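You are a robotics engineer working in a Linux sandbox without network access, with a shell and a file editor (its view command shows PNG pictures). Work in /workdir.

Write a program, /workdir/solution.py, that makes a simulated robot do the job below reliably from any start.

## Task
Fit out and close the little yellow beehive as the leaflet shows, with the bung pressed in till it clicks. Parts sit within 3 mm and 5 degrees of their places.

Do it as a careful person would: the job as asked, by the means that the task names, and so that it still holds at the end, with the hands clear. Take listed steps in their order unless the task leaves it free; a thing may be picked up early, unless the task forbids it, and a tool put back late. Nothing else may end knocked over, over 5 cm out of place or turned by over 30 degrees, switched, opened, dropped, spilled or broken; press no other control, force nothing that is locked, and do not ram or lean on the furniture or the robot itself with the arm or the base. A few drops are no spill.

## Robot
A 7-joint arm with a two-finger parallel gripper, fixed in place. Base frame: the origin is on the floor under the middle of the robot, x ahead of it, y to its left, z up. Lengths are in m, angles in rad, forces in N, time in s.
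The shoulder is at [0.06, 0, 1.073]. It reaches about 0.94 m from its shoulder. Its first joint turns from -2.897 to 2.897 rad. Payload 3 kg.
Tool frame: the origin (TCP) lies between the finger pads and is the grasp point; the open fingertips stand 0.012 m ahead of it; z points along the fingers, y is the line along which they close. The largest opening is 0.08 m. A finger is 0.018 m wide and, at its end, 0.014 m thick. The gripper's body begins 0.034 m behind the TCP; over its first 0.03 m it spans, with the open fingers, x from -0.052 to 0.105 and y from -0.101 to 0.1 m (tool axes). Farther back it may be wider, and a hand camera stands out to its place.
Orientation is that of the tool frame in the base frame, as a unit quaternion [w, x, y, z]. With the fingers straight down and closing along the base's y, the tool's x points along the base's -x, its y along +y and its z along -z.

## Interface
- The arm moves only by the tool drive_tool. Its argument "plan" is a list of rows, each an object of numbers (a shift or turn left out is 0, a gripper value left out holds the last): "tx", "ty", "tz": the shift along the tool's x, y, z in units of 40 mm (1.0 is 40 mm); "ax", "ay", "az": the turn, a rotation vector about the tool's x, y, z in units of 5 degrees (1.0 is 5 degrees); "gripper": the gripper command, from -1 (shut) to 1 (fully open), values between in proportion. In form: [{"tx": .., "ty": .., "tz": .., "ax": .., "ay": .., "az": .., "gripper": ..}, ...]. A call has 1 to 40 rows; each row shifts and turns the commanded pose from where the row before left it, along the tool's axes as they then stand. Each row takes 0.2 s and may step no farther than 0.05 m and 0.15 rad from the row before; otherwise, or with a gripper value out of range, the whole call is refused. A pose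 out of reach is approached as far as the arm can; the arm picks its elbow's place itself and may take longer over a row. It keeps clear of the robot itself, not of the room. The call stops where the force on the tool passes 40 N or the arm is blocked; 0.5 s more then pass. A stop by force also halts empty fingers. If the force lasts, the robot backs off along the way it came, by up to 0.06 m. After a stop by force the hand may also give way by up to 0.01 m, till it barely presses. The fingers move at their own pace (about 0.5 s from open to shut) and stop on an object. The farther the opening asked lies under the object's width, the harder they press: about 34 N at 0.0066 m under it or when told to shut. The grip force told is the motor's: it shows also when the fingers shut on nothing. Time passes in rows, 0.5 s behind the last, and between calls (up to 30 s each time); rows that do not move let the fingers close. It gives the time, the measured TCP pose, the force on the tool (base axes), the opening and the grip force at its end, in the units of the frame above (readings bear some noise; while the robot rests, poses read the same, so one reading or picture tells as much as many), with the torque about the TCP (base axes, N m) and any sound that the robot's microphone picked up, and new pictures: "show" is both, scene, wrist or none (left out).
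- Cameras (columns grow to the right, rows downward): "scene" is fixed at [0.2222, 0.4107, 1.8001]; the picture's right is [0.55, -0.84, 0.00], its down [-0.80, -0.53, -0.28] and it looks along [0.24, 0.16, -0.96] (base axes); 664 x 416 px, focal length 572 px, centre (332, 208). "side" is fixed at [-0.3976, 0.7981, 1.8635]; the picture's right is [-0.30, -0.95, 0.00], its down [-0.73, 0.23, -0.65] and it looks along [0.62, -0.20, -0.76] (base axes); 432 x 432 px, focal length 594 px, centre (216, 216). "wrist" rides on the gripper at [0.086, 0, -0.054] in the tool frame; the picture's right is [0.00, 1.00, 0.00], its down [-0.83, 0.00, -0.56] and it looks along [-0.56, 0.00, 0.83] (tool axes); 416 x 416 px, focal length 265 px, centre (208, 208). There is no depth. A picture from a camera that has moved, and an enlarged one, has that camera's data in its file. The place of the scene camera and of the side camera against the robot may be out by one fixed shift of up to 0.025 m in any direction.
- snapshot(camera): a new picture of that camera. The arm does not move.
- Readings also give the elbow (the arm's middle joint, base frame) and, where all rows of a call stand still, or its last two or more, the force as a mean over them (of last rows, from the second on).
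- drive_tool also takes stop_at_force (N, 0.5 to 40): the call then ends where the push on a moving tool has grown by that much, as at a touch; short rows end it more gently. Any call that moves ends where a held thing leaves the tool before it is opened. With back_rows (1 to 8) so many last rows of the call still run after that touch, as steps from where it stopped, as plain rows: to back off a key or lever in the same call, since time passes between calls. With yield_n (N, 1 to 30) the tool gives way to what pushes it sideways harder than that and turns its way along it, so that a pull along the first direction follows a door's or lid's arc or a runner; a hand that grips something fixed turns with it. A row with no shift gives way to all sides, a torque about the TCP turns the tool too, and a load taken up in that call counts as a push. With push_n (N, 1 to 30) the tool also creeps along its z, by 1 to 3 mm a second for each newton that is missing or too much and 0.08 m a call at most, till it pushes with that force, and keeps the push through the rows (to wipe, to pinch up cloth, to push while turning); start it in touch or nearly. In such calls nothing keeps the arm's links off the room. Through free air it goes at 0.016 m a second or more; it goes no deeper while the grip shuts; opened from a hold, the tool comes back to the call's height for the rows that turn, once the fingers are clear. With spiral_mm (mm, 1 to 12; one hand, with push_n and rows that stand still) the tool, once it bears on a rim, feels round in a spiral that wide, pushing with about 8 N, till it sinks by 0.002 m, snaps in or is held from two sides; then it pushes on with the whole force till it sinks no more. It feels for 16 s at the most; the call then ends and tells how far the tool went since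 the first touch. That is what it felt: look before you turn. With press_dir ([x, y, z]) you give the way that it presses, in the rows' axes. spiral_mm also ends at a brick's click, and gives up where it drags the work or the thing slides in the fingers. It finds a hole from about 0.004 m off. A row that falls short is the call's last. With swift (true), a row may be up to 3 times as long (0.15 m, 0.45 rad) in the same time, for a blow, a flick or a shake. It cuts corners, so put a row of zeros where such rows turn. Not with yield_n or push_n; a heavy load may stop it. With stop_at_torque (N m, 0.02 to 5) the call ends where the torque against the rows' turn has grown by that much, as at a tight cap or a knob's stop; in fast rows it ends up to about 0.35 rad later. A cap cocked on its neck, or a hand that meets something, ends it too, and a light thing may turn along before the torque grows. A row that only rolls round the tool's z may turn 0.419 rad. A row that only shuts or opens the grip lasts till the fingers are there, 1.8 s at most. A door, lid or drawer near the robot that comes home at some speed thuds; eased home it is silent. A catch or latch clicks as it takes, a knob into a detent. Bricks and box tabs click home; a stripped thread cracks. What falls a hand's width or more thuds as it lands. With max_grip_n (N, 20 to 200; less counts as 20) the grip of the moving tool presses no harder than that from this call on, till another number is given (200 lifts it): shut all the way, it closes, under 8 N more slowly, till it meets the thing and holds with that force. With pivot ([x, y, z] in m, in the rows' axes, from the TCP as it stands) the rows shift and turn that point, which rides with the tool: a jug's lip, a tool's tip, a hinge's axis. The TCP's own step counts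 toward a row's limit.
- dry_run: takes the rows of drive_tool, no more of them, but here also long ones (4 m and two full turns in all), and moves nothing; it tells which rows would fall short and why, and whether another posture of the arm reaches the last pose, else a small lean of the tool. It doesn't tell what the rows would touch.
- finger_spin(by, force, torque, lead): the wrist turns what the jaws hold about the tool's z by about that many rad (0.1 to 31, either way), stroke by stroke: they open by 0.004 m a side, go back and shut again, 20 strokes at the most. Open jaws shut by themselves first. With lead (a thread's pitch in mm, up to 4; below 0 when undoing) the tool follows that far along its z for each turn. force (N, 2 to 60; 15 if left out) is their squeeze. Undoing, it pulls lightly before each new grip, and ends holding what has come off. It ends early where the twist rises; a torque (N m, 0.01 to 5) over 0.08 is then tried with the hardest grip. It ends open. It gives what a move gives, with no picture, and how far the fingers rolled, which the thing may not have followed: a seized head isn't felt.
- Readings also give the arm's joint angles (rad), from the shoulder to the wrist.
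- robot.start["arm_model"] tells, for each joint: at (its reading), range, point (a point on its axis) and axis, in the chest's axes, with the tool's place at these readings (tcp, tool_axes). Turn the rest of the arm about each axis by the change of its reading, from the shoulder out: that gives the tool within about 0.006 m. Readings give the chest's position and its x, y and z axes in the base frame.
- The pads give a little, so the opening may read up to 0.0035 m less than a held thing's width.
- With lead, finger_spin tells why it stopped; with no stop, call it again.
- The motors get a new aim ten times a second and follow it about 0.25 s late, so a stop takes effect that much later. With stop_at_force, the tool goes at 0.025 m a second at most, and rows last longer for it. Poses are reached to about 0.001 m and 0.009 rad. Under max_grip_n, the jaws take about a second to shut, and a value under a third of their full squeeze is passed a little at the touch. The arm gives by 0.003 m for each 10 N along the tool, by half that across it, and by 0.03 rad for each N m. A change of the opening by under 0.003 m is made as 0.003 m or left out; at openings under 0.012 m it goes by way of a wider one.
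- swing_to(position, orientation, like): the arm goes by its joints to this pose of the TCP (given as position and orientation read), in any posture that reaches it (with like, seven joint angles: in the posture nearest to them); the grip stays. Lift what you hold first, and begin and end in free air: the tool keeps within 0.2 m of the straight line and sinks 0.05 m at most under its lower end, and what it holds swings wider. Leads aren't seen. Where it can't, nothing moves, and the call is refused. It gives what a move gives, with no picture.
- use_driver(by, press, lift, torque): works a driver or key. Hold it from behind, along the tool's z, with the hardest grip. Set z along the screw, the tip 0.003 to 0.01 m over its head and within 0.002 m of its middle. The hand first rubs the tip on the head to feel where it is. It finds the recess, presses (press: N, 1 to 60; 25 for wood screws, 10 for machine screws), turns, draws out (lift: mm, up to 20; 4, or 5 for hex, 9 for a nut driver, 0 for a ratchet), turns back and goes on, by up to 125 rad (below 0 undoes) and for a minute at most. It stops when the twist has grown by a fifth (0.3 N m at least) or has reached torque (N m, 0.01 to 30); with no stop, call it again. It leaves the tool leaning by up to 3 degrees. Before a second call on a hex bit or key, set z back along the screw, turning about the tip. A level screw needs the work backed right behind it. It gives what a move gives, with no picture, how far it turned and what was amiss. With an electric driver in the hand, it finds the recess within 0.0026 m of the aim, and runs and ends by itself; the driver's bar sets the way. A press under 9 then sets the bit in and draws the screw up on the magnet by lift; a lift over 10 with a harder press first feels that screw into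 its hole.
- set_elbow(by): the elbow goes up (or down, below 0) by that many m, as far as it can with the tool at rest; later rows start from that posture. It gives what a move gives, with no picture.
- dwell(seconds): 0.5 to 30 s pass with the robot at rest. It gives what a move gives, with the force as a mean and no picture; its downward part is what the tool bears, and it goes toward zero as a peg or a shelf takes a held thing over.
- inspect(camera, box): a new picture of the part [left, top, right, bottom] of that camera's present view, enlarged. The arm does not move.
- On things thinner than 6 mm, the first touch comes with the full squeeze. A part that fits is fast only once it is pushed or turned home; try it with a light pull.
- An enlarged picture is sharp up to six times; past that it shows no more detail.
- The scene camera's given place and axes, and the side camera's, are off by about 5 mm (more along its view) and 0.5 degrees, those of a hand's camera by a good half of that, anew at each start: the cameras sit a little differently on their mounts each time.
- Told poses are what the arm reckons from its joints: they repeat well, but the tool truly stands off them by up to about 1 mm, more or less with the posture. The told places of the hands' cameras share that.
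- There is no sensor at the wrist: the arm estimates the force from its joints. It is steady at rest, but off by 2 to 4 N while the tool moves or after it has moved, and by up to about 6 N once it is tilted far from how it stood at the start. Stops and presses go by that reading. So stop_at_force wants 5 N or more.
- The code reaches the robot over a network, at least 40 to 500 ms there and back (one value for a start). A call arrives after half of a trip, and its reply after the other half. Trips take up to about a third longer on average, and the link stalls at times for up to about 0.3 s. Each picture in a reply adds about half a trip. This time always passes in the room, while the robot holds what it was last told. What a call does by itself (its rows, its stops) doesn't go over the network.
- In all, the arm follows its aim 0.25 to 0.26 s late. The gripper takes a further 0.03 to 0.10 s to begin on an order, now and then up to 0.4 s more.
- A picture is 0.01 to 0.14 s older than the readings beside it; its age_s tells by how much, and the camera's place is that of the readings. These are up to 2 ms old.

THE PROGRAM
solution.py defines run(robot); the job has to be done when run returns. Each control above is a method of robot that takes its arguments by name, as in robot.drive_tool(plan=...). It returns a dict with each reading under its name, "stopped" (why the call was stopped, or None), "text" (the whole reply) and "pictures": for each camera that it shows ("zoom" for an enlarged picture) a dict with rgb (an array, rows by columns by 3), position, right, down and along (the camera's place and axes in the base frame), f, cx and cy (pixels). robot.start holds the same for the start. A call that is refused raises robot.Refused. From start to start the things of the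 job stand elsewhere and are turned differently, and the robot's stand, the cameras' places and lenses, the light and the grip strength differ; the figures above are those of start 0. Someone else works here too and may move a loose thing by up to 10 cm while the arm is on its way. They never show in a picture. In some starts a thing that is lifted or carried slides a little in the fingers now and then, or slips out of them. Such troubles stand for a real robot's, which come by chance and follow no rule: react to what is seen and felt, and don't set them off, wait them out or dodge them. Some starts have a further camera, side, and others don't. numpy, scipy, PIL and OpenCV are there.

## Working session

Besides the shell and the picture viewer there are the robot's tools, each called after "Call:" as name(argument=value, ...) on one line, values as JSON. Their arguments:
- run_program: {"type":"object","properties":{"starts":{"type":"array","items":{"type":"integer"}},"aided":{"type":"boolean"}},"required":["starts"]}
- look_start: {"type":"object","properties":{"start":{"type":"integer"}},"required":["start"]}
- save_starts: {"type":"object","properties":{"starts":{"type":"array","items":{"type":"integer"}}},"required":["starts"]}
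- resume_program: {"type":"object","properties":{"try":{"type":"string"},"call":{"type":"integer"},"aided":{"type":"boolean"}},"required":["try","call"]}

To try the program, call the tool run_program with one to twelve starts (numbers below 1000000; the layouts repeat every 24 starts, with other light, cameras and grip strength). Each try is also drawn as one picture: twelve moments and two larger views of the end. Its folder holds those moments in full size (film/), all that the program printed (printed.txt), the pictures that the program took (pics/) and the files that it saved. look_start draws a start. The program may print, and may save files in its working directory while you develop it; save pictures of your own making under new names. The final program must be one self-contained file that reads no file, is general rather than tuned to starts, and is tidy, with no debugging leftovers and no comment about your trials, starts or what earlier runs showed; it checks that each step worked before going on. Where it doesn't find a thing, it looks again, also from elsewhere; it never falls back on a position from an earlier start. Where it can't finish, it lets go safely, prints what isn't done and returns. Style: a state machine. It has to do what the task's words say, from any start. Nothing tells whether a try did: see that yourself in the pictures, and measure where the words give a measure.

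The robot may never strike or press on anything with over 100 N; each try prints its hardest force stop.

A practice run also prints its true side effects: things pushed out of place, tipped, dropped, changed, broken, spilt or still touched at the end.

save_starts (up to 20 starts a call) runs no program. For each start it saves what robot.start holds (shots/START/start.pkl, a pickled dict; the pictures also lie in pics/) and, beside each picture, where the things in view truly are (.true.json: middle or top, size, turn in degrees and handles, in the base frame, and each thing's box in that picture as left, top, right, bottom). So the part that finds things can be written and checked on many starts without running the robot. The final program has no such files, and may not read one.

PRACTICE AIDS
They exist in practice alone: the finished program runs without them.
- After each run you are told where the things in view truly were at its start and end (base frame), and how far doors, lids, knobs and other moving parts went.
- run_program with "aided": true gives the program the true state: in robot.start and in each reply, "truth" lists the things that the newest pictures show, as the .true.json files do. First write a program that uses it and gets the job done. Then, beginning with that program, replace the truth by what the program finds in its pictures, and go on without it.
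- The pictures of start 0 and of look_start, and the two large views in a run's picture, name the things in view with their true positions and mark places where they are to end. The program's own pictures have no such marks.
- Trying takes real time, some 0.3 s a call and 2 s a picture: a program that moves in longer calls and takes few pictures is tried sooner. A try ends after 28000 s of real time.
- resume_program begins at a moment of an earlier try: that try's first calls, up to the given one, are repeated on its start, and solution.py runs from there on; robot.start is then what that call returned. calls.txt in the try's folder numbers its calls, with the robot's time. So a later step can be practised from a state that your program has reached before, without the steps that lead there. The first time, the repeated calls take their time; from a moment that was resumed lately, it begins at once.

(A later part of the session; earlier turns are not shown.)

```bash
cd /workdir; cat src/70_machine*
```

```text
# ----------------------------------------------------------------------------
# The state machine
# ----------------------------------------------------------------------------

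class State(Enum):
    """Each state's value names the method that runs it and returns the next state."""
    FIND_HIVE = "find_hive"
    CALIBRATE = "calibrate"
    SURVEY = "survey"
    GLANCE = "glance"
    CHOOSE = "choose"
    MAKE_ROOM = "make_room"
    LOCATE = "locate"
    GRASP = "grasp"
    CARRY = "carry"
    INSERT = "insert"
    PRESS = "press"
    RELEASE = "release"
    CHECK = "check"
    SLIPPED = "slipped"
    SEARCH = "search"
    RECOVER = "recover"
    SWEEP = "sweep"
    BACK_OFF = "back_off"
    PUT_BACK = "put_back"
    GIVE_UP = "give_up"
    FINISH = "finish"
    END = None


TABLE_HEIGHTS = np.arange(0.6, 0.91, 0.05)
BEARINGS = np.array([0, -35, 35, -70, 70]) * DEG      # bearings, from the first one, from which to look for the hive
OVERVIEWS = [(0, 0), (0.28, 0), (-0.29, 0), (0.36, 0.14), (0.36, -0.14), (-0.36, 0.14), (-0.36, -0.14), (0, -0.16)]
IN_HOLDER = MM_DEG * [0.7, 0.7, 0.3, 0.2, 1, 0.4]
ON_SEAT = MM_DEG * [1.5, 1.5, 0.3, 0.3, 0.5, 1.5]
OFF_SEAT = MM_DEG * [2, 2, 2, 2, 2, 2]
NUDGES = [(0, 0), (0, 0), (0.9, 0), (-0.9, 0), (0, 0.9), (0, -0.9)]     # mm, for one try after another
MOST_VISITS = 14    # to one state during one of the leaflet's steps


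class Job:
    def __init__(self, robot):
        self.robot = robot
        self.arm = Arm(robot)
        self.home = self.arm.aim
        self.bench = Bench(self.arm)
        self.todo = leaflet_steps(self.bench)
        self.planner = Planner(self.bench, self.todo)
        self.plan = None
        self.glances = []           # (tool pose, view) from before the part was taken
        self.former = None          # the part's pose in those views
        self.origin = None          # the step that would put it back where it was taken
        self.held = None            # its pose in the tool's frame
        self.tracked = False        # whether the last pictures of it bore that out
        self.last_seen = None       # its pose when it left the fingers
        self.misses = 0             # how often it has failed to go home since it was taken
        self.clicked = False        # whether the bung has been heard to click since it was taken
        self.halted = None          # the state in which a move was last blocked
        self.visits = Counter()     # how often each state has run for the present step

    def run(self):
        state = State.FIND_HIVE
        while state is not State.END:
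            self.visits[state] += 1
            if self.visits[state] > MOST_VISITS:
                state = State.END if state is State.GIVE_UP else State.GIVE_UP
                continue
            dbg('==', state.name, self.todo[0].part.name if self.todo else '')
            try:
                state = getattr(self, state.value)()
            except Slipped:
                dbg('SLIPPED', np.round(offset(self.arm.tool @ self.held, self.bench.hive.pose)[:3] / MM))
                self.let_go()
                state = State.SLIPPED
            except (Blocked, self.robot.Refused):
                dbg('BLOCKED')
                self.halted = self.halted if state is State.BACK_OFF else state
                state = State.BACK_OFF

    @property
    def part(self):
        return self.todo[0].part

    # Getting to know the bench

    def find_hive(self):
        """Find the hive roughly in a wide view, then exactly from close by. Each new try is made from elsewhere."""
        arm, bench, tries = self.arm, self.bench, self.visits[State.FIND_HIVE] - 1
        if tries:
            bearing = arm.reach.bearing(self.home[:3, 3]) + BEARINGS[tries % len(BEARINGS)]
            lookout = hand_pose(apply(upright(arm.reach.shoulder, bearing), (0.42, 0, 0.16)), bearing, 45 * DEG)
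            arm.rise(lookout[2, 3] - arm.aim[2, 3])
            arm.cross(lookout)
        rough, backing = max((spot_hive(view, TABLE_HEIGHTS, arm.reach.shoulder, 0.95)
                              for view in [arm.scene()] + ([arm.look()] if tries else [])), key=second)
        dbg('scene hive', backing)
        if backing > 0.4:
            top = apply(rough, (0, 0, HIVE.high[2]))
            arm.rise(rough[2, 3] + 0.36 - arm.aim[2, 3])
            arm.cross(arm.view_pose(top, arm.reach.bearing(top) + np.pi, 0, 0.31))
            T, backing = spot_hive(arm.look(), rough[2, 3] + np.arange(-0.04, 0.041, 0.02), top, 0.12)
            dbg('wrist hive', backing)
            if backing > 0.75:
                bench.table.pose, bench.hive.place = T, np.eye(4)
                return State.CALIBRATE
        return State.FIND_HIVE

    def calibrate(self):
        """See the hive from four sides: that gives the table's height and the hand camera's true seat."""
        arm, bench = self.arm, self.bench
        T, sightings = bench.hive.pose, []
        top = apply(T, (0, 0, HIVE.high[2]))
        for swing, tilt in np.array([(80, 0), (180, -10), (270, 10), (0, 35)]) * DEG:
            arm.cross(arm.view_pose(top, arm.reach.bearing(top) + swing, tilt, 0.29))
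            view = arm.look(HIVE.corners(T, 12 * MM))
            seen, backing = track(HIVE, T, [view], spans_for(HIVE, (16, 16, 9, 0, 0, 1)), ANYWHERE)
            dbg('calib', backing)
            if backing < 0.7:
                return State.FIND_HIVE
            sightings.append((view, fit(HIVE, seen, [view], ANYWHERE, 1.5 * MM)))
        T, arm.mount = calibrate(sightings)
        dbg('mount', np.round(offset(arm.mount, np.eye(4)) / MM_DEG, 2), 'hive', T[:3, 3], yaw_of(T) / DEG)
        bench.table.pose = upright(T[:3, 3], yaw_of(T))
        return State.SURVEY

    def overview(self, point):
        """A wide view of the table round a point, from above all that stands there."""
        arm = self.arm
        bearing = arm.reach.bearing(point)
        tool = arm.view_pose(apply(upright(point, bearing), (0.04, 0, 0)), bearing, 22 * DEG, 0.46)
        arm.rise(tool[2, 3] - arm.aim[2, 3])
        arm.cross(tool)
        return arm.look()

    def survey(self):
        bench, views = self.bench, []
        for count, (x, y) in enumerate(OVERVIEWS, 1):
            views.append(self.overview(apply(bench.table.pose, (x, y, 0))))
            if count < 3:
                continue
            if bench.leaflet.pose is None:
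                T = spot_leaflet(views, bench.table.pose)
                bench.leaflet.place = None if T is None else inverse(bench.table.pose) @ T
            for thing in bench.loose:
                if thing.pose is None:
                    bench.find(thing, views if count == 3 else views[-1:], bench.table.pose[:3, 3], 0.6)
            if all(thing.pose is not None for thing in bench.things):
                break
        bench.note_extent()
        for thing in bench.things: dbg('  at', thing.name, None if thing.pose is None else (np.round(thing.pose[:3, 3], 4), round(yaw_of(thing.pose) / DEG, 1)))
        return State.GLANCE

    def glance(self):
        """Look over both ends of the next part's way, for what has moved and for comparing should it get lost."""
        arm, bench, part = self.arm, self.bench, self.part
        if part.pose is None:
            return State.SWEEP
        way = (part.pose - bench.hive.pose)[:3, 3] * [1, 1, 0]
        way = way if np.linalg.norm(way) > 0.2 else 0.2 * unit(way + 0.01 * bench.hive.pose[:3, 0])
        arm.open(WIDE_OPEN)
        self.glances = []
        for point in bench.hive.pose[:3, 3] + np.outer((0, 1), way):
            view = self.overview(point)
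            bench.review(view, point)
            self.glances.append((arm.aim, view))
        self.former = part.pose
        dbg('STATE', [(t.name, t.holder and t.holder.name, None if t.pose is None else np.round(t.pose[:3], 5).tolist()) for t in [bench.table, *bench.things]])
        return State.CHECK if self.todo[0].again and not self.visits[State.CHECK] else State.CHOOSE

    # Taking a part

    def choose(self):
        step = self.todo[0]
        self.plan = self.planner.plan(step)
        if self.plan: dbg('plan', self.plan.cost, np.round(self.plan.grip.tool[:3, 3] / MM, 1), 'tilt', round(np.arcsin(self.entry()[2, 0]) / DEG), 'entry', np.round(offset(self.plan.grip.entry, self.plan.grip.tool) / MM_DEG), 'drop', self.plan.drop, *(['STAGING', np.round(offset(self.plan.step.goal, self.bench.hive.pose) / MM_DEG), 'lean', lean_of(self.plan.step.goal @ self.plan.place) / DEG] if self.plan.step is not step else []))
        return State.LOCATE if self.plan else State.MAKE_ROOM

    def make_room(self):
        """The fingers can't get at the part: push it out into the open, or else shift a neighbour first."""
        arm, step = self.arm, self.todo[0]
        shove = self.part.holder not in self.bench.holders and self.planner.shove(self.part)
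        if shove:
            begin, end, pushed = shove
            dbg('SHOVE!', np.round(offset(begin, self.bench.hive.pose) / MM_DEG), np.round((end - begin)[:3, 3] / MM))
            arm.open(0)
            self.bench.travel(arm.reach.drawn_in(raised(backed(begin, 0.03), 0.03), 0))
            if arm.feel(backed(begin, 0.03), 5 * MM) and arm.settle(begin):
                arm.feel(end, 3 * MM, 9)
                arm.feel(between(arm.aim, begin, 0.1))
                self.part.pose = pushed
            arm.rise(LIFT, 0.012)
            return State.SEARCH
        aside = not step.aside and self.planner.clearing(step)
        if not aside:
            return State.GIVE_UP
        dbg('CLEARING!', aside.part.name, np.round(offset(aside.goal, aside.part.pose) / MM_DEG))
        if aside.part in self.bench.holders and strayed(aside.part.shape, aside.goal, aside.part.pose) > 0.038:
            self.todo.insert(1, self.planner.set_down(aside.part, aside.part.pose))
        self.todo.insert(0, aside)
        self.origin = self.last_seen = None
        return State.GLANCE

    def entry(self):
        """The tool's pose for closing on the part."""
        return self.part.pose @ self.plan.pick @ self.plan.grip.entry

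    def over_part(self, by):
        """The same with the fingertips drawn back to this far over the part."""
        entry = self.entry()
        top = self.part.shape.corners(self.part.pose)[:, 2].max()
        return self.arm.reach.drawn_in(backed(entry, min(top - lowest(entry, fingers(0)), 0.04) + by), 0)

    def sight_part(self):
        """Look at the part, and first at its holder if it has one; False if it isn't where it was."""
        bench, part = self.bench, self.part
        whole = part.holder if part.holder in bench.holders else part
        view = self.arm.look(whole.shape.corners(whole.pose, 12 * MM))
        if whole is part:
            return bench.follow(part, view, (10, 10, 0, 0, 0, 10))
        return (bench.follow(whole, view)
                and bench.follow(part, view, (2, 0, 0, 0, 4, 0), IN_HOLDER, part.pose @ shift(z=8 * MM), step=MM))

    def locate(self):
        arm, bench, part = self.arm, self.bench, self.part
        was, over = part.pose, self.over_part(0.05)
        bench.travel(arm.reach.drawn_in(raised(over, max(bench.floor + 0.17 - over[2, 3], 0))))
        if bench.review(arm.look(), was[:3, 3]):
            return State.GLANCE
        arm.open(self.plan.grip.wide)
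        if not self.sight_part():
            return State.SEARCH
        return State.GRASP if strayed(part.shape, was, part.pose) < 7 * MM else State.CHOOSE

    def grasp(self):
        arm, bench, plan, part = self.arm, self.bench, self.plan, self.part
        if not arm.feel(self.over_part(12 * MM), 5 * MM, 10):
            self.planner.setbacks.append(self.entry())
            return State.SEARCH
        if not self.sight_part():
            return State.SEARCH
        arm.move(self.over_part(12 * MM))
        arm.settle(self.entry())
        dbg('at grasp', np.round(offset(arm.tool, self.entry()) / MM_DEG, 2), arm.force)
        if arm.tool[2, 3] > self.entry()[2, 3] + 2 * MM:
            return self.missed_grasp()
        arm.shut()
        dbg('shut', arm.width / MM, np.round(offset(arm.tool, self.entry()) / MM_DEG, 2), arm.force)
        if not plan.grip.holds(arm.width):
            arm.open(plan.grip.wide)
            return self.missed_grasp()
        self.held, arm.load, self.misses = inverse(plan.grip.tool), arm.width, 0
        self.clicked &= part is not bench.bung
        self.origin = replace(plan.step, base=part.holder, seat=part.place, halts=plan.step.halts[:1])
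        bench.lodge(part, None, None)
        arm.rise(20 * MM, 5 * MM)
        return State.CARRY

    def missed_grasp(self):
        self.planner.setbacks.append(self.entry())
        self.arm.move(self.over_part(12 * MM), 5 * MM)
        return State.CHOOSE if self.visits[State.GRASP] % 3 else State.RECOVER

    # Seating it

    def over_seat(self, place):
        """The tool's pose that has the held part at this place (mm) from its seat."""
        step = self.plan.step
        return shift(*step.base.pose[:3, :3] @ place * MM) @ step.goal @ self.plan.place @ inverse(self.held)

    def from_seat(self):
        """Where (mm) the held part is, seen from its seat."""
        step = self.plan.step
        return (self.arm.tool @ self.held - step.goal @ self.plan.place)[:3, 3] @ step.base.pose[:3, :3] / MM

    def height(self):
        return self.from_seat()[2]

    def carry(self):
        """Take the part to its first halt; a frame goes along the middle of the frame holder and of the hive."""
        arm, bench, step = self.arm, self.bench, self.plan.step
        there, stops = raised(self.over_seat(step.halts[0]), 8 * MM), []
        if (np.linalg.norm(self.from_seat()[:2]) < 8 and self.height() < step.halts[0][2]
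                and angle_between(there, arm.aim) < 8 * DEG):
            return State.INSERT
        if self.part.shape is FRAME and {self.origin.base, step.base} == {bench.rack, bench.hive}:
            for holder, tool, other in ((self.origin.base, arm.aim, there), (step.base, there, arm.aim)):
                here, far = (offset(T, holder.pose)[0] for T in (tool, other))
                stops.append(shift(*holder.pose[:3, 0] * (np.sign(far) * holder.shape.high[0] - here)) @ tool)
        bench.travel(*stops, there, load=(self.held, self.part.shape.hull))
        return State.INSERT

    def sight_held(self):
        """Measure how the part sits in the fingers; gives the wide one of the views taken for that."""
        arm, shape = self.arm, self.part.shape
        corners = shape.corners(self.held, 5 * MM)
        near_end = apply(arm.tool, corners[corners[:, 0] > corners[:, 0].max() - 0.06])
        views = [arm.look()] + ([arm.look(near_end)] if shape.radius < 0.1 else [])
        T, backing = track_held(shape, arm.tool @ self.held, views, arm.tool, self.bench.around(exact=True))
        dbg('HELD1' if strayed(shape, T, arm.tool @ self.held) > 2 * MM else 'held', backing, np.round(offset(inverse(arm.tool) @ T @ self.plan.grip.tool, np.eye(4)) / MM_DEG, 1))
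        least = 3.5 * MM if shape is ROOF else 0    # the roof shows little more than its rounded handle
        self.tracked = backing > 0.45
        if self.tracked and np.linalg.norm(offset(T, arm.tool @ self.held)[:3]) > least:
            self.held = inverse(arm.tool) @ T
        return views[0]

    def sight_base(self, base, view):
        """Measure where a seat's base stands, if the view shows enough of it; False if it isn't there."""
        bench = self.bench
        hidden_by = [] if self.held is None else [(self.arm.tool @ self.held, self.part.shape.hull)]
        if base is bench.table:
            return True
        seen = Outline(base.shape, base.pose, view, [*bench.around(base), *hidden_by]).share_seen
        if seen < 0.4 and bench.adjust(base, view, hidden_by):
            return True
        return seen > 0.13 and bench.follow(base, view, (8, 8, 0, 0, 0, 3), BENEATH, hidden_by=hidden_by) or seen < 0.4

    def line_up(self, halt):
        """Bring the part to this place before its seat, looking at both; False if that fails."""
        for _ in range(3):
            before = self.over_seat(halt)
            free = self.arm.feel(before, 4 * MM)
            if not self.sight_base(self.plan.step.base, self.sight_held()):
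                return False
            if np.abs(offset(self.over_seat(halt), before) / MM_DEG).max() < 2.5:
                break
            self.arm.rise(self.over_seat(halt)[2, 3] - self.arm.aim[2, 3], 5 * MM)
        return free

    def lower(self, nudge):
        """Feel the part down onto its seat, or as far as the fingers can go; False if it hasn't got there."""
        arm, plan, step = self.arm, self.plan, self.plan.step
        sag = (arm.tool @ inverse(plan.grip.tool) - arm.tool @ self.held)[2, 3]
        last = (plan.drop - sag) / MM if plan.drop else -12
        free = arm.feel(self.over_seat((*step.halts[-1][:2], max(step.mouths[0], last) + 6)), 3 * MM)
        free = free and all(arm.settle(self.over_seat((*nudge, max(mouth, last)))) for mouth in step.mouths)
        dbg('mouth', free, np.round(offset(arm.tool @ self.held, step.goal @ plan.place) / MM_DEG, 1))
        if free and last < step.mouths[-1]:
            free = arm.feel(raised(arm.aim, (last - self.height()) * MM))
        if not free and step.slack + 4 < self.height() < step.mouths[0] - 20:      # well in, and rubbing
            dbg('RUBBING!', self.height())
            free = arm.feel(raised(arm.aim, (last - self.height()) * MM), force=2 * TOUCH)
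        dbg('down', free, np.round(offset(arm.tool @ self.held, step.goal @ plan.place) / MM_DEG, 1), arm.force)
        if plan.drop:
            return self.height() < last + 3
        if free or self.height() > step.slack:
            self.sight_held()
        return -8 < self.height() < step.slack

    def insert(self):
        """Try to seat the part. If the last try leaves it nearly home, it is let go there and looked at."""
        arm, step = self.arm, self.plan.step
        arm.heard = ""
        halts = [halt for halt in step.halts if halt[2] < self.height() + 10] or step.halts[-1:]
        if all(self.line_up(halt) for halt in halts):
            if self.misses and not self.tracked and step is not self.origin:
                return State.PUT_BACK
            last_try = self.misses == len(NUDGES) - 1 or step.base is self.bench.table
            if self.lower(NUDGES[self.misses]) or last_try and -8 < self.height() < 24:
                return State.PRESS if self.part is self.bench.bung and step is self.todo[0] else State.RELEASE
        dbg('INSERT FAILED', self.height())
        return self.retry()

    def retry(self):
        """Draw the part back from its seat for another try."""
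        step = self.plan.step
        self.arm.rise((max(step.mouths[0] - self.height(), 0) + 6) * MM, 5 * MM)
        self.arm.feel(self.over_seat((*step.halts[-1][:2], self.height())))
        self.misses += 1
        return State.INSERT if self.misses < len(NUDGES) else State.PUT_BACK

    def press(self):
        arm = self.arm
        for force in (26, 37):
            if "snap" not in arm.heard:
                arm.feel(raised(arm.aim, -(self.height() + 14) * MM), MM, force)
                arm.note(self.robot.dwell(seconds=0.5))
                dbg('pressed', self.height(), arm.force, arm.heard)
        self.clicked = "snap" in arm.heard
        return State.RELEASE if self.clicked else self.retry()

    def let_go(self):
        self.last_seen, self.held = self.arm.tool @ self.held @ inverse(self.plan.pick), None

    def release(self):
        arm, plan, step = self.arm, self.plan, self.plan.step
        arm.open(max(plan.grip.loose, arm.width + 3.5 * MM))
        self.let_go()
        self.bench.lodge(step.part, step.base, step.seat)
        arm.rise(LIFT, 0.012)
        if step is self.todo[0]:
            return State.CHECK
        return State.RECOVER if lean_of(self.last_seen) > 7 * DEG else State.CHOOSE

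    def close_views(self, T, base):
        """Views of the part, at about T, from one side after another; the base shows how they fit together."""
        arm, bench, shape = self.arm, self.bench, self.part.shape
        points = np.vstack([shape.corners(T, 25 * MM)] + ([] if base is bench.table else [base.shape.corners(base.pose)]))
        for count, tool in enumerate(bench.viewpoints(shape, T, bench.around(self.part, True), 0.17 + shape.radius)[:3]):
            bench.travel(tool)
            view, was = arm.look(points), base.pose
            self.sight_base(base, view)
            if count and base is not bench.table:
                back = was @ inverse(base.pose)
                view.camera, base.root.pose = back @ view.camera, back @ base.root.pose
            yield view

    def seated(self, T):
        """Whether the part is on its seat if this is its pose. After each try to set it right, a little less is asked."""
        step, shape = self.todo[0], self.part.shape
        x, y, z, *angles = offset(nearest_turn(shape.alike(T), step.goal), step.goal) / MM_DEG
        if step.aside:
            return np.hypot(x, y) < 10 and abs(z) < 6 and np.linalg.norm(angles) < 10
        if shape is BUNG:
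            angles[2] = 0 if self.clicked else np.inf
        limit = max(step.tolerance, min(step.tolerance + 0.35 * (self.visits[State.CHECK] - 1), 2.7))
        level = np.hypot(*angles[:2]) < (1.5 if shape in (BOARD, ROOF) else 3.5)
        return np.hypot(x, y) < limit and abs(z) < 2.4 and level and abs(angles[2]) < 3.5

    def next_step(self):
        self.todo.pop(0)
        self.glances, self.origin, self.last_seen = [], None, None
        self.visits.clear()
        return State.GLANCE if self.todo else State.FINISH

    def check(self):
        """Look at the part until the views together tell a pose on its seat from the best one off it."""
        step, part, views, sure = self.todo[0], self.part, [], False
        on_seat = rival = None
        for view in self.close_views(step.goal, step.base):
            views.append(view)
            others = self.bench.around(part, True, apart=True)
            on_seat = track(part.shape, step.goal, views, spans_for(part.shape, (3, 3, 0, 0, 0, 2), MM), ON_SEAT,
                            others=others, hints=on_seat[:1] if on_seat else ())
            rival = track(part.shape, raised(step.goal, 5 * MM), views, spans_for(part.shape, (6, 4, 4, 5, 0, 2)),
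                          OFF_SEAT, others=others, hints=rival[:1] if rival else ())
            dbg('CHECK', part.name, on_seat[1], np.round(offset(on_seat[0], step.goal) / MM_DEG, 1), 'rival', rival[1], np.round(offset(rival[0], step.goal) / MM_DEG, 1))
            T = (on_seat if on_seat[1] > rival[1] - 0.035 * len(views) else rival)[0]
            sure = support(part.shape, T, views, others, 1.2 * MM) > 0.95 - 0.15 * len(views)
            if sure and self.seated(T) and len(views) > bool(self.plan.drop):
                part.pose = T
                return self.next_step()
        dbg('OFFSEAT!')
        if sure and on_seat[1] > 0.75:
            part.pose = T
            return State.CHOOSE
        return State.RECOVER

    # Troubles

    def slipped(self):
        """A part that slips out just over the place where it came from has most likely dropped back."""
        self.arm.rise(0.06, 0.012)
        if strayed(self.part.shape, self.last_seen, self.origin.goal) < 0.03 and lean_of(self.origin.goal) < 5 * DEG:
            self.bench.lodge(self.part, self.origin.base, self.origin.seat)
            return State.CHOOSE
        return State.RECOVER

    def search(self):
        """Look for the part, or its holder, upright on the table round where it was last seen."""
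        bench, part = self.bench, self.part
        thing = part.holder if part.holder in bench.holders else part
        was = thing.pose
        if thing.holder is bench.table and lean_of(was) < 5 * DEG:
            if bench.find(thing, [self.overview(was[:3, 3])], was[:3, 3], 0.3):
                if strayed(thing.shape, was, thing.pose) > 4 * MM or self.visits[State.SEARCH] % 2:
                    return State.GLANCE if self.origin is None else State.CHOOSE
        return State.RECOVER

    def recover(self):
        """Find a part that has got away, in whatever posture, from what has changed since the glances."""
        arm, bench, step, part = self.arm, self.bench, self.todo[0], self.part
        believed = [] if part.pose is None else [part.pose]
        expected = believed + [T for T in (self.last_seen, step.goal, self.former) if T is not None]
        bench.lodge(part, None, None)
        traces = []
        for tool, before in self.glances:
            arm.rise(tool[2, 3] - arm.aim[2, 3])
            arm.cross(tool)
            arm.open(WIDE_OPEN)
            traces.append(Traces(before, arm.look(), bench.solids(exact=True), (self.former, part.shape.hull)))
        hunt = Hunt(part.shape, traces, bench, expected, self.visits[State.RECOVER])
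        dbg('HUNT', part.name, [np.round(T[:3], 5).tolist() for T in expected])
        for hints in [believed] * len(believed) + [[]] * 3:
            guesses = hunt.guesses(hints)
            middle = apply(guesses[0], part.shape.middle)
            base = next((bench.topmost(thing) for thing in (bench.hive, bench.rack) if thing.pose is not None
                         and distance(middle[None], thing.pose, thing.shape.hull)[0] < 0.05), bench.table)
            T, backing = hunt.settle(guesses, list(self.close_views(guesses[0], base)))
            dbg('FOUND!', backing, hunt.rate(T), np.round(offset(T, bench.hive.pose) / MM_DEG, 1), 'middle', apply(T, part.shape.middle), 'lean', lean_of(T) / DEG)
            if backing + 0.2 * max(hunt.rate(T) - 0.8, 0) > 0.6:
                return self.note_found(nearest_turn(part.shape.alike(T), self.former),
                                       bench.hive if base.root is bench.hive else bench.table)
            hunt.rule_out(middle)
        return State.SWEEP

    def note_found(self, T, base):
        step, part = self.todo[0], self.part
        if self.seated(T):
            self.bench.lodge(part, step.base, inverse(step.base.pose) @ T)
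            return self.next_step()
        if self.origin and self.origin.base in self.bench.holders and strayed(part.shape, T, self.origin.goal) < 4 * MM:
            base, T = self.origin.base, self.origin.goal
        self.bench.lodge(part, base, inverse(base.pose) @ T)
        return State.CHOOSE

    def sweep(self):
        """Look all over the bench for the part, or its holder, standing upright."""
        bench, part = self.bench, self.part
        thing = part.holder if part.holder in bench.holders else part
        if thing in bench.loose:
            bench.lodge(thing, bench.table, None)
            for x, y in OVERVIEWS:
                point = apply(bench.table.pose, (x, y, 0))
                if bench.find(thing, [self.overview(point)], point, 0.3):
                    return State.GLANCE
        return State.RECOVER if self.glances and self.visits[State.SWEEP] < 3 else State.GIVE_UP

    def back_off(self):
        """Get clear after a blocked move, and take up what was being done."""
        arm, bench = self.arm, self.bench
        arm.drive(divided(arm.aim, arm.reach.drawn_in(raised(arm.aim, 0.04), 0), 8 * MM, 0.1))
        arm.unwind()
        if bench.extent is None:
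            return State.FIND_HIVE
        if self.held is not None:
            return State.CARRY if self.visits[State.BACK_OFF] % 2 else State.PUT_BACK
        if self.halted is State.RELEASE:
            return State.CHECK if self.plan.step is self.todo[0] else State.CHOOSE
        if self.halted in (State.LOCATE, State.GRASP):
            self.planner.setbacks.append(self.entry())
            return State.CHOOSE
        return self.halted

    def put_back(self):
        """Return the part to where it came from, so as to have the hand and its camera free."""
        if self.plan.step is self.origin:
            return State.GIVE_UP
        self.planner.setbacks.append(self.origin.goal @ self.plan.pick @ self.plan.grip.entry)
        self.plan, self.misses = replace(self.plan, step=self.origin, place=self.plan.pick, drop=0.0), 0
        return State.CARRY

    # Ending

    def give_up(self):
        arm = self.arm
        if self.held is not None:
            arm.feel(raised(arm.aim, self.bench.floor - arm.aim[2, 3]), 4 * MM)
            arm.open(self.plan.grip.loose)
            self.let_go()
        print("Not done:", ", ".join(dict.fromkeys(step.part.name for step in self.todo)))
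        return State.FINISH

    def finish(self):
        if self.bench.table.pose is not None:
            self.arm.rise(self.bench.floor + 0.3 - self.arm.aim[2, 3])
        return State.END


def run(robot):
    Job(robot).run()
```

```bash
cd /workdir; cat src/30_vision*
```

```text
# ----------------------------------------------------------------------------
# Seeing: colour finds a thing roughly, its edges give the exact pose
# ----------------------------------------------------------------------------

# For each colour, the mix of red, green and blue in which it stands out from the table.
COLOURS = {"yellow": (0, 1, -1), "pale": (0, 0.6, 0), "tan": (0, 1, 0), "white": (0, 0, 0.5),
           "blue": (-1, 0, 0.8), "red": (1, -1.4, 0)}

# How freely a fit may shift and turn a thing (standard deviations).
MM_DEG = np.array([MM] * 3 + [DEG] * 3)
ON_TABLE = MM_DEG * [5, 5, 0.5, 0.1, 0.1, 5]
ANYWHERE = MM_DEG * [30, 30, 30, 1, 1, 5]
BENEATH = MM_DEG * [5, 5, 1.5, 0.15, 0.15, 3]
IN_FINGERS = MM_DEG * [0.4, 0.3, 0.8, 0.7, 0.4, 0.3]

GAMMA = 2.2     # a blurred edge keeps its place only in linear light


def sample(image, pixels):
    count, channels = pixels.size // 2, image.shape[2:]
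    sheet = np.resize(np.float32(pixels - 0.5), (count // 500 + 1, 500, 2))
    values = cv2.remap(image, sheet, None, cv2.INTER_LINEAR, borderMode=cv2.BORDER_REPLICATE)
    return values.reshape(-1, *channels)[:count].reshape(pixels.shape[:-1] + channels)


class View:
    """One picture with its camera. `cover` lists (pose, boxes) of what is known to block the view."""

    def __init__(self, picture, mount=np.eye(4), cover=()):
        axes = np.array([picture["right"], picture["down"], picture["along"]], float).T
        self.told = pose(Rotation.from_matrix(axes).as_matrix(), picture["position"])
        self.camera = self.told @ mount
        self.f = picture["f"]
        self.centre = np.array([picture["cx"], picture["cy"]])
        self.light = cv2.GaussianBlur(np.asarray(picture["rgb"], np.float32) ** GAMMA, (0, 0), 0.8)
        self.image = self.light ** (1 / GAMMA)
        self.size = np.array(self.image.shape[1::-1])
        self.cover = list(cover)
        gx, gy = (cv2.Sobel(self.image, cv2.CV_32F, *order) / 8 for order in ((1, 0), (0, 1)))
        xx, yy, xy = (gx * gx).sum(2), (gy * gy).sum(2), (gx * gy).sum(2)
        slope = np.sqrt(xx + yy)
        self.grain = 1.0 + 1.5 * np.percentile(slope, 40)
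        crest = slope > 0.75 * cv2.dilate(slope, np.ones((3, 3)))
        strength = crest * slope ** 2 / (slope ** 2 + (2 * self.grain) ** 2)
        self.edges = np.dstack([xx - yy, 2 * xy]) * (strength / (slope ** 2 + 1e-6))[..., None]

    @property
    def eye(self):
        return self.camera[:3, 3]

    def project(self, points):
        local = apply(inverse(self.camera), points)
        return self.centre + self.f * local[..., :2] / np.maximum(local[..., 2:], 1e-3)

    def shows(self, points, others=()):
        """Which points lie in the picture with nothing known before them."""
        pixels = self.project(points)
        seen = ((pixels > 4) & (pixels < self.size - 4)).all(1)
        for T, boxes in [*self.cover, *others]:
            if seen.any():
                back = inverse(T)
                seen[seen] = ~hidden(apply(back, points[seen]), apply(back, self.eye), boxes)
        return seen


class Outline:
    """The edges of a shape at a pose as one view should show them."""

    def __init__(self, shape, T, view, others=()):
        points = apply(T, shape.points)
        pixels = view.project(points)
        directions = shape.tangents @ T[:3, :3].T
        along = (view.project(points + MM * directions) - pixels) / MM
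        scale = view.f / np.linalg.norm(points - view.eye, axis=1)
        length = np.linalg.norm(along, axis=1)
        keep = view.shows(points, [(T, shape.boxes), *others]) & (length > 0.1 * scale)
        self.solid = T, shape.boxes
        on_top = (shape.faces @ T[2, :3]).max(1) > 0.55
        self.view, self.on_top, self.directions = view, on_top[keep], directions[keep]
        self.points, self.pixels, self.scale = points[keep], pixels[keep], scale[keep]
        self.tangents = along[keep] / length[keep, None]
        self.normals = self.tangents[:, ::-1] * [-1, 1]
        self.share_seen = keep[on_top].mean()

    def telling(self):
        """How much the top edges would move in the picture if the shape stood higher (0 to 1)."""
        moved = ((self.view.project(self.points + [0, 0, MM]) - self.pixels) * self.normals).sum(1) / (MM * self.scale)
        return self.share_seen * np.abs(moved[self.on_top]).mean() if self.on_top.any() else 0.0

    def measure(self, reach):
        """How far (pixels) the picture's edge lies from each point, within `reach` (m), and its weight."""
        width = np.clip(reach * self.scale, 2.0, 30.0)[:, None]
        steps = np.arange(-np.ceil(width.max()) - 1.5, np.ceil(width.max()) + 1.6, 0.5)
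        line = self.pixels[:, None] + steps[None, :, None] * self.normals[:, None]
        profile = sum(sample(self.view.light, line + k * self.tangents[:, None]) for k in (-2, 0, 2)) / 3
        slope, contrast = (np.linalg.norm(p[:, 4:] - p[:, :-4], axis=2) / 2 for p in (profile, profile ** (1 / GAMMA)))
        before, here, after = slope[:, :-2], slope[:, 1:-1], slope[:, 2:]
        contrast, steps = contrast[:, 1:-1], steps[3:-3]
        peaks = (here > before) & (here >= after) & (np.abs(steps) <= width) & (contrast > self.view.grain)
        merit = peaks * np.sqrt(contrast) * np.exp(-(steps / width) ** 2)
        best = np.arange(len(merit)), merit.argmax(1)
        curve = np.minimum(before[best] - 2 * here[best] + after[best], -1e-6)
        miss = steps[best[1]] + np.clip(0.25 * (before[best] - after[best]) / curve, -0.25, 0.25)
        return miss, peaks[best] * np.minimum(contrast[best] / (4 * self.view.grain), 1)

    def equations(self, reach, axes):
        """Weighted linear equations for a small motion of the points in the frame `axes`."""
        miss, weight = self.measure(reach)
        doubt = np.maximum(0.25 * reach * self.scale, 0.5)
        weight = np.sqrt(weight / (1 + (miss / doubt) ** 2) ** 2) / doubt * 0.25
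        local = apply(inverse(self.view.camera), self.points)
        inward = -(self.normals * local[:, :2]).sum(1) / local[:, 2]
        pull = np.c_[self.normals, inward] * (self.view.f / local[:, 2:]) @ self.view.camera[:3, :3].T
        pull = pull @ axes[:3, :3]
        return np.c_[pull, np.cross(apply(inverse(axes), self.points), pull)] * weight[:, None], miss * weight

    def hits(self, within):
        """How clearly (0 to 1) the picture shows an edge this close to each point."""
        miss, weight = self.measure(1.3 * within)
        return (np.abs(miss) < np.maximum(within * self.scale, 0.9)) * np.minimum(2 * weight, 1)

    def outermost(self):
        """Which points stand against the background."""
        back, rays = inverse(self.solid[0]), self.points - self.view.eye
        aside = np.cross(self.directions, rays)
        aside *= 0.7 * MM / np.linalg.norm(aside, axis=1, keepdims=True)
        left, right = (hidden(apply(back, self.view.eye + 3 * (rays + s * aside)), apply(back, self.view.eye), self.solid[1])
                       for s in (-1, 1))
        return ~(left & right)


def middle_axes(shape, T):
    return upright(apply(T, shape.middle), yaw_of(T))


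def fit(shape, T, views, spread, reach=2 * MM, axes=None, others=()):
    """Pull the shape's edges onto the pictures'; `spread` says how freely it moves in `axes`."""
    axes = middle_axes(shape, T) if axes is None else axes
    start, change = T, np.zeros(6)
    for width in np.maximum(reach * np.array([1, 1, 0.7, 0.5, 0.35, 0.25, 0.25]), 0.5 * MM):
        normal, pull = np.diag(1 / spread ** 2), -change / spread ** 2
        for view in views:
            outline = Outline(shape, T, view, others)
            if len(outline.points):
                rows, miss = outline.equations(width, axes)
                normal, pull = normal + rows.T @ rows, pull + rows.T @ miss
        change = change + np.linalg.solve(normal, pull)
        T = nudged(start, axes, change)
    return T


def support(shape, T, views, others=(), within=0.6 * MM):
    """The share of the shape's top edges that the views show where they should be."""
    outlines = [Outline(shape, T, view, others) for view in views]
    shown = sum(o.share_seen * o.hits(within)[o.on_top].mean() for o in outlines if o.on_top.sum() >= 12)
    return float(shown / max(sum(o.share_seen for o in outlines), 0.15))


def support_aloft(shape, T, views, others=(), within=0.4 * MM, least=20):
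    """The same for a part in the air, of which all edges count, and most those against the background.

    If fewer than `least` of their points can be seen, the rest count as missing.
    """
    outlines = [o for o in (Outline(shape, T, view, others) for view in views) if len(o.points)]
    trust = [np.where(o.outermost(), 1, 0.4) for o in outlines]
    return float(sum(t @ o.hits(within) for t, o in zip(trust, outlines)) / max(sum(t.sum() for t in trust), least))


def scan(shape, T, view, spans, axes=None, others=(), keep=3):
    """The best few poses on a grid round T; `spans` gives (half range, step) for each of six motions, or None."""
    axes = middle_axes(shape, T) if axes is None else axes
    outline = Outline(shape, T, view, others)
    if len(outline.points) < 12:
        return []
    pick = np.unique(np.linspace(0, len(outline.points) - 1, 160).astype(int))
    ranges = [np.arange(-round(s[0] / s[1]), round(s[0] / s[1]) + 1) * s[1] if s else np.zeros(1) for s in spans]
    coarse = max(s[1] for s in spans[:3] if s) * np.median(outline.scale)
    edges = cv2.GaussianBlur(view.edges, (0, 0), max(0.45 * coarse, 0.7))
    shifts = np.array(list(itertools.product(*ranges[:3])))
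    turns = np.array(list(itertools.product(*ranges[3:])))
    ends = [apply(inverse(axes), outline.points[pick] + k * outline.directions[pick]) for k in (0, MM)]
    scores = []
    for angles in turns:
        points, ahead = (apply(axes @ turn(*angles), end) for end in ends)
        along = view.project(ahead) - view.project(points)
        double = 2 * np.arctan2(along[:, 1], along[:, 0])
        pixels = view.project(points[None] + (shifts @ axes[:3, :3].T)[:, None])
        found = sample(edges, pixels) * ((pixels > 0) & (pixels < view.size)).all(2, keepdims=True)
        agree = -(found[..., 0] * np.cos(double) + found[..., 1] * np.sin(double))
        scores.append(np.maximum(agree, 0) @ np.where(outline.on_top[pick], 1.0, 0.5))
    scores = np.array(scores).reshape([len(r) for r in ranges[3:] + ranges[:3]])
    peaks = np.argwhere(scores == ndimage.maximum_filter(scores, 3, mode="nearest"))
    peaks = peaks[np.argsort(-scores[tuple(peaks.T)])[:keep]]
    return [nudged(T, axes, np.array([r[i] for r, i in zip(ranges, np.roll(peak, 3))])) for peak in peaks]


def track(shape, T, views, spans, spread=ON_TABLE, axes=None, others=(), hints=()):
    """The best pose near T or the hints, and its support: by a scan, then by a finer one round the best of that."""
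    view = max(views, key=lambda v: Outline(shape, T, v, others).share_seen * np.sqrt(v.f))
    best = T, 0.0
    for keep in (3, 2):
        reach = max(s[1] for s in spans[:3] if s)
        for guess in [*hints, *scan(shape, best[0], view, spans, axes, others, keep)]:
            P = fit(shape, guess, views, spread, reach, axes, others)
            best = max(best, (P, support(shape, P, views, others)), key=second)
        if not 0.3 < best[1] < 0.9:
            break
        spans, hints = [s and (1.5 * s[1], s[1] / 2) for s in spans], ()
    return best


def track_held(shape, T, views, tool, others):
    """The pose of a part in the fingers near T, and its support.

    It has most likely stayed, or slid straight down, at the most till its top is at the fingertips.
    """
    axes, best, merit = plumb(tool), (T, 0.0), -1.0
    depth = np.clip((shape.corners(T)[:, 2].max() - lowest(tool, fingers(0))) / MM, 10, 22)
    for down, ranges in ((0, None), (depth / 2 - 2, (2, 0, depth / 2 + 4, 0, 0, 0)), (0, (9, 0, 9, 0, 12, 0))):
        middle = nudged(T, axes, [0, 0, down * MM, 0, 0, 0])
        for guess in [P for view in views for P in scan(shape, middle, view, spans_for(shape, ranges, MM), axes, others)
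                      ] if ranges else [T]:
            P = fit(shape, guess, views, IN_FINGERS, 1.2 * MM, axes, others)
            backing = support_aloft(shape, P, views, others)
            doubt = 0.05 * np.linalg.norm(offset(P @ inverse(T) @ axes, axes) / MM_DEG / [1.5, 1.5, 6, 3, 1.5, 3])
            if backing - doubt > merit:
                best, merit = (P, backing), backing - doubt
        if merit > 0.85:
            break
    return best


def spans_for(shape, ranges, step=2 * MM):
    """Search spans from six half ranges in mm and degrees; turns are stepped to suit the shape's size."""
    steps = [step] * 3 + [1.3 * step / shape.radius] * 3
    spans = [(half, size) if half else None for half, size in zip(MM_DEG * ranges, steps)]
    return spans if shape.symmetry <= 2 else spans[:5] + [None]


def face_masks(outline, yaw, cell, half):
    """Weights for the means over a face and over a band round it."""
    grid = np.arange(-half, half + 1) * cell / MM
    x = grid[:, None] * np.cos(yaw) + grid[None] * np.sin(yaw)
    y = grid[None] * np.cos(yaw) - grid[:, None] * np.sin(yaw)
    if np.isscalar(outline):
        depth = np.hypot(x, y) - outline
    else:
        depth = np.min([np.max([x0 - x, x - x1, y0 - y, y - y1], axis=0) for x0, x1, y0, y1 in outline], axis=0)
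    inside = np.clip(0.5 - depth * MM / cell, 0, 1)
    band = (depth > 2) & (depth < 11)
    return np.float32(inside / inside.sum()), np.float32(band / band.sum())


def spot(shape, view, floor, middle, radius, others=(), keep=4):
    """Likely upright poses of the shape on the level `floor` within `radius` of `middle`, with scores."""
    colour, height, outline = shape.face
    cell = (3.5 if shape.radius > 0.08 else 2.5) * MM
    half = int(np.ceil((shape.radius + 12 * MM) / cell))
    count = fft.next_fast_len(2 * (int(radius / cell) + half), real=True)
    line = (np.arange(count) - count // 2) * cell
    x, y = np.meshgrid(middle[0] + line, middle[1] + line, indexing="ij")
    points = np.dstack([x, y, np.full_like(x, floor + height * MM)])
    coarse = points[1::3, 1::3]
    seen = view.shows(coarse.reshape(-1, 3), others).reshape(coarse.shape[:2])
    seen = cv2.resize(np.float32(seen), (count, count), interpolation=cv2.INTER_NEAREST) > 0
    if not seen.any():
        return []
    tone = sample(np.maximum(view.image @ np.float32(COLOURS[colour]), 0), view.project(points))
    tone = (tone - np.median(tone[seen])) * seen
    plain, squared = fft.rfft2(tone), fft.rfft2(tone ** 2)
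    yaws = [0.0] if np.isscalar(outline) else np.arange(0, np.pi, min(10 * DEG, 8 * MM / shape.radius))
    best, best_yaw = np.full(x.shape, -np.inf), np.zeros(x.shape)
    for yaw in yaws:
        inside, band = (fft.rfft2(mask, x.shape).conj() for mask in face_masks(outline, yaw, cell, half))
        a, b, power = (fft.irfft2(s, x.shape) for s in (plain * inside, plain * band, squared * (inside + band) / 2))
        score = (a - b) / 2 / np.sqrt(np.maximum(power - (a + b) ** 2 / 4, 0) + 8 ** 2)
        best_yaw[score > best] = yaw
        best = np.maximum(best, score)
    best, best_yaw = (np.roll(image, (half, half), (0, 1)) for image in (best, best_yaw))
    best[np.hypot(x - middle[0], y - middle[1]) > radius] = 0
    peaks = np.argwhere((best == ndimage.maximum_filter(best, 11)) & (best > 0.25))
    peaks = peaks[np.argsort(-best[tuple(peaks.T)])[:keep]]
    return [(upright((x[i, j], y[i, j], floor), best_yaw[i, j]), float(best[i, j])) for i, j in peaks]


def spot_leaflet(views, hive):
    """The pose behind the hive where a leaning sheet's outline best parts white from its ground, or None."""
    half_width, _, height = LEAFLET.high
    rim = np.array([(x * half_width, 0, 0, 0, 0, -1) for x in np.linspace(-1, 1, 15)]
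                   + [(s * half_width, 0, z * height, s, 0, 0) for s in (-1, 1) for z in np.linspace(0.05, 0.95, 12)])
    places = apply(hive, list(itertools.product(np.arange(-0.2, 0.2, 0.005), np.arange(0.07, 0.35, 0.005), [0])))
    best, best_pose = 12.0, None
    for yaw in np.arange(-16, 17, 2) * DEG:
        R, score = turn(z=yaw_of(hive) + yaw) @ LEAFLET_LEAN, 0
        for view in views:
            tone = view.image @ np.float32([-0.6, 0, 1])
            inner, outer = (view.project(places[:, None] + apply(R, rim[:, :3] + s * 6 * MM * rim[:, 3:]))
                            for s in (-1, 1))
            shown = ((inner > 0) & (inner < view.size) & (outer > 0) & (outer < view.size)).all(2)
            score = score + (shown * np.clip((sample(tone, inner) - sample(tone, outer)) / 25, -1, 1)).sum(1)
        if score.max() > best:
            best, best_pose = score.max(), shift(*places[score.argmax()]) @ R
    return best_pose


def spot_hive(view, floors, middle, radius):
    """The hive's pose and its support, on a table of unknown height."""
    guesses = [guess for floor in floors for guess in spot(HIVE, view, floor, middle, radius, keep=1)]
    if not guesses:
        return None, 0.0
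    T = max(guesses, key=lambda guess: guess[1])[0]
    spans = spans_for(HIVE, (15, 15, 15, 0, 0, 5), 3 * MM)
    return max((track(HIVE, T @ turn(z=flip), [view], spans, ANYWHERE) for flip in (0, np.pi)), key=lambda r: r[1])


def calibrate(sightings):
    """The hive's pose and the hand camera's true seat from (view, hive pose) pairs taken from several sides."""
    rim = shift(z=HIVE.high[2])
    first = upright(apply(sightings[0][1], rim[:3, 3]), yaw_of(sightings[0][1]))
    spread = np.r_[MM_DEG * [20, 20, 20, 0.05, 0.05, 5], MM_DEG * [2.5, 2.5, 2.5, 0.3, 0.3, 0.3]]
    noise = MM_DEG * [0.3, 0.3, 0.4, 0.1, 0.1, 0.05]

    def unpack(x):
        return nudged(first, first, (x * spread)[:6]), nudged(np.eye(4), np.eye(4), (x * spread)[6:])

    def misses(x):
        top, mount = unpack(x)
        return np.concatenate([x] + [offset(view.told @ mount @ inverse(view.camera) @ T @ rim, top) / noise
                                     for view, T in sightings])

    top, mount = unpack(least_squares(misses, np.zeros(12), loss="soft_l1", f_scale=2).x)
    return top @ inverse(rim), mount
```

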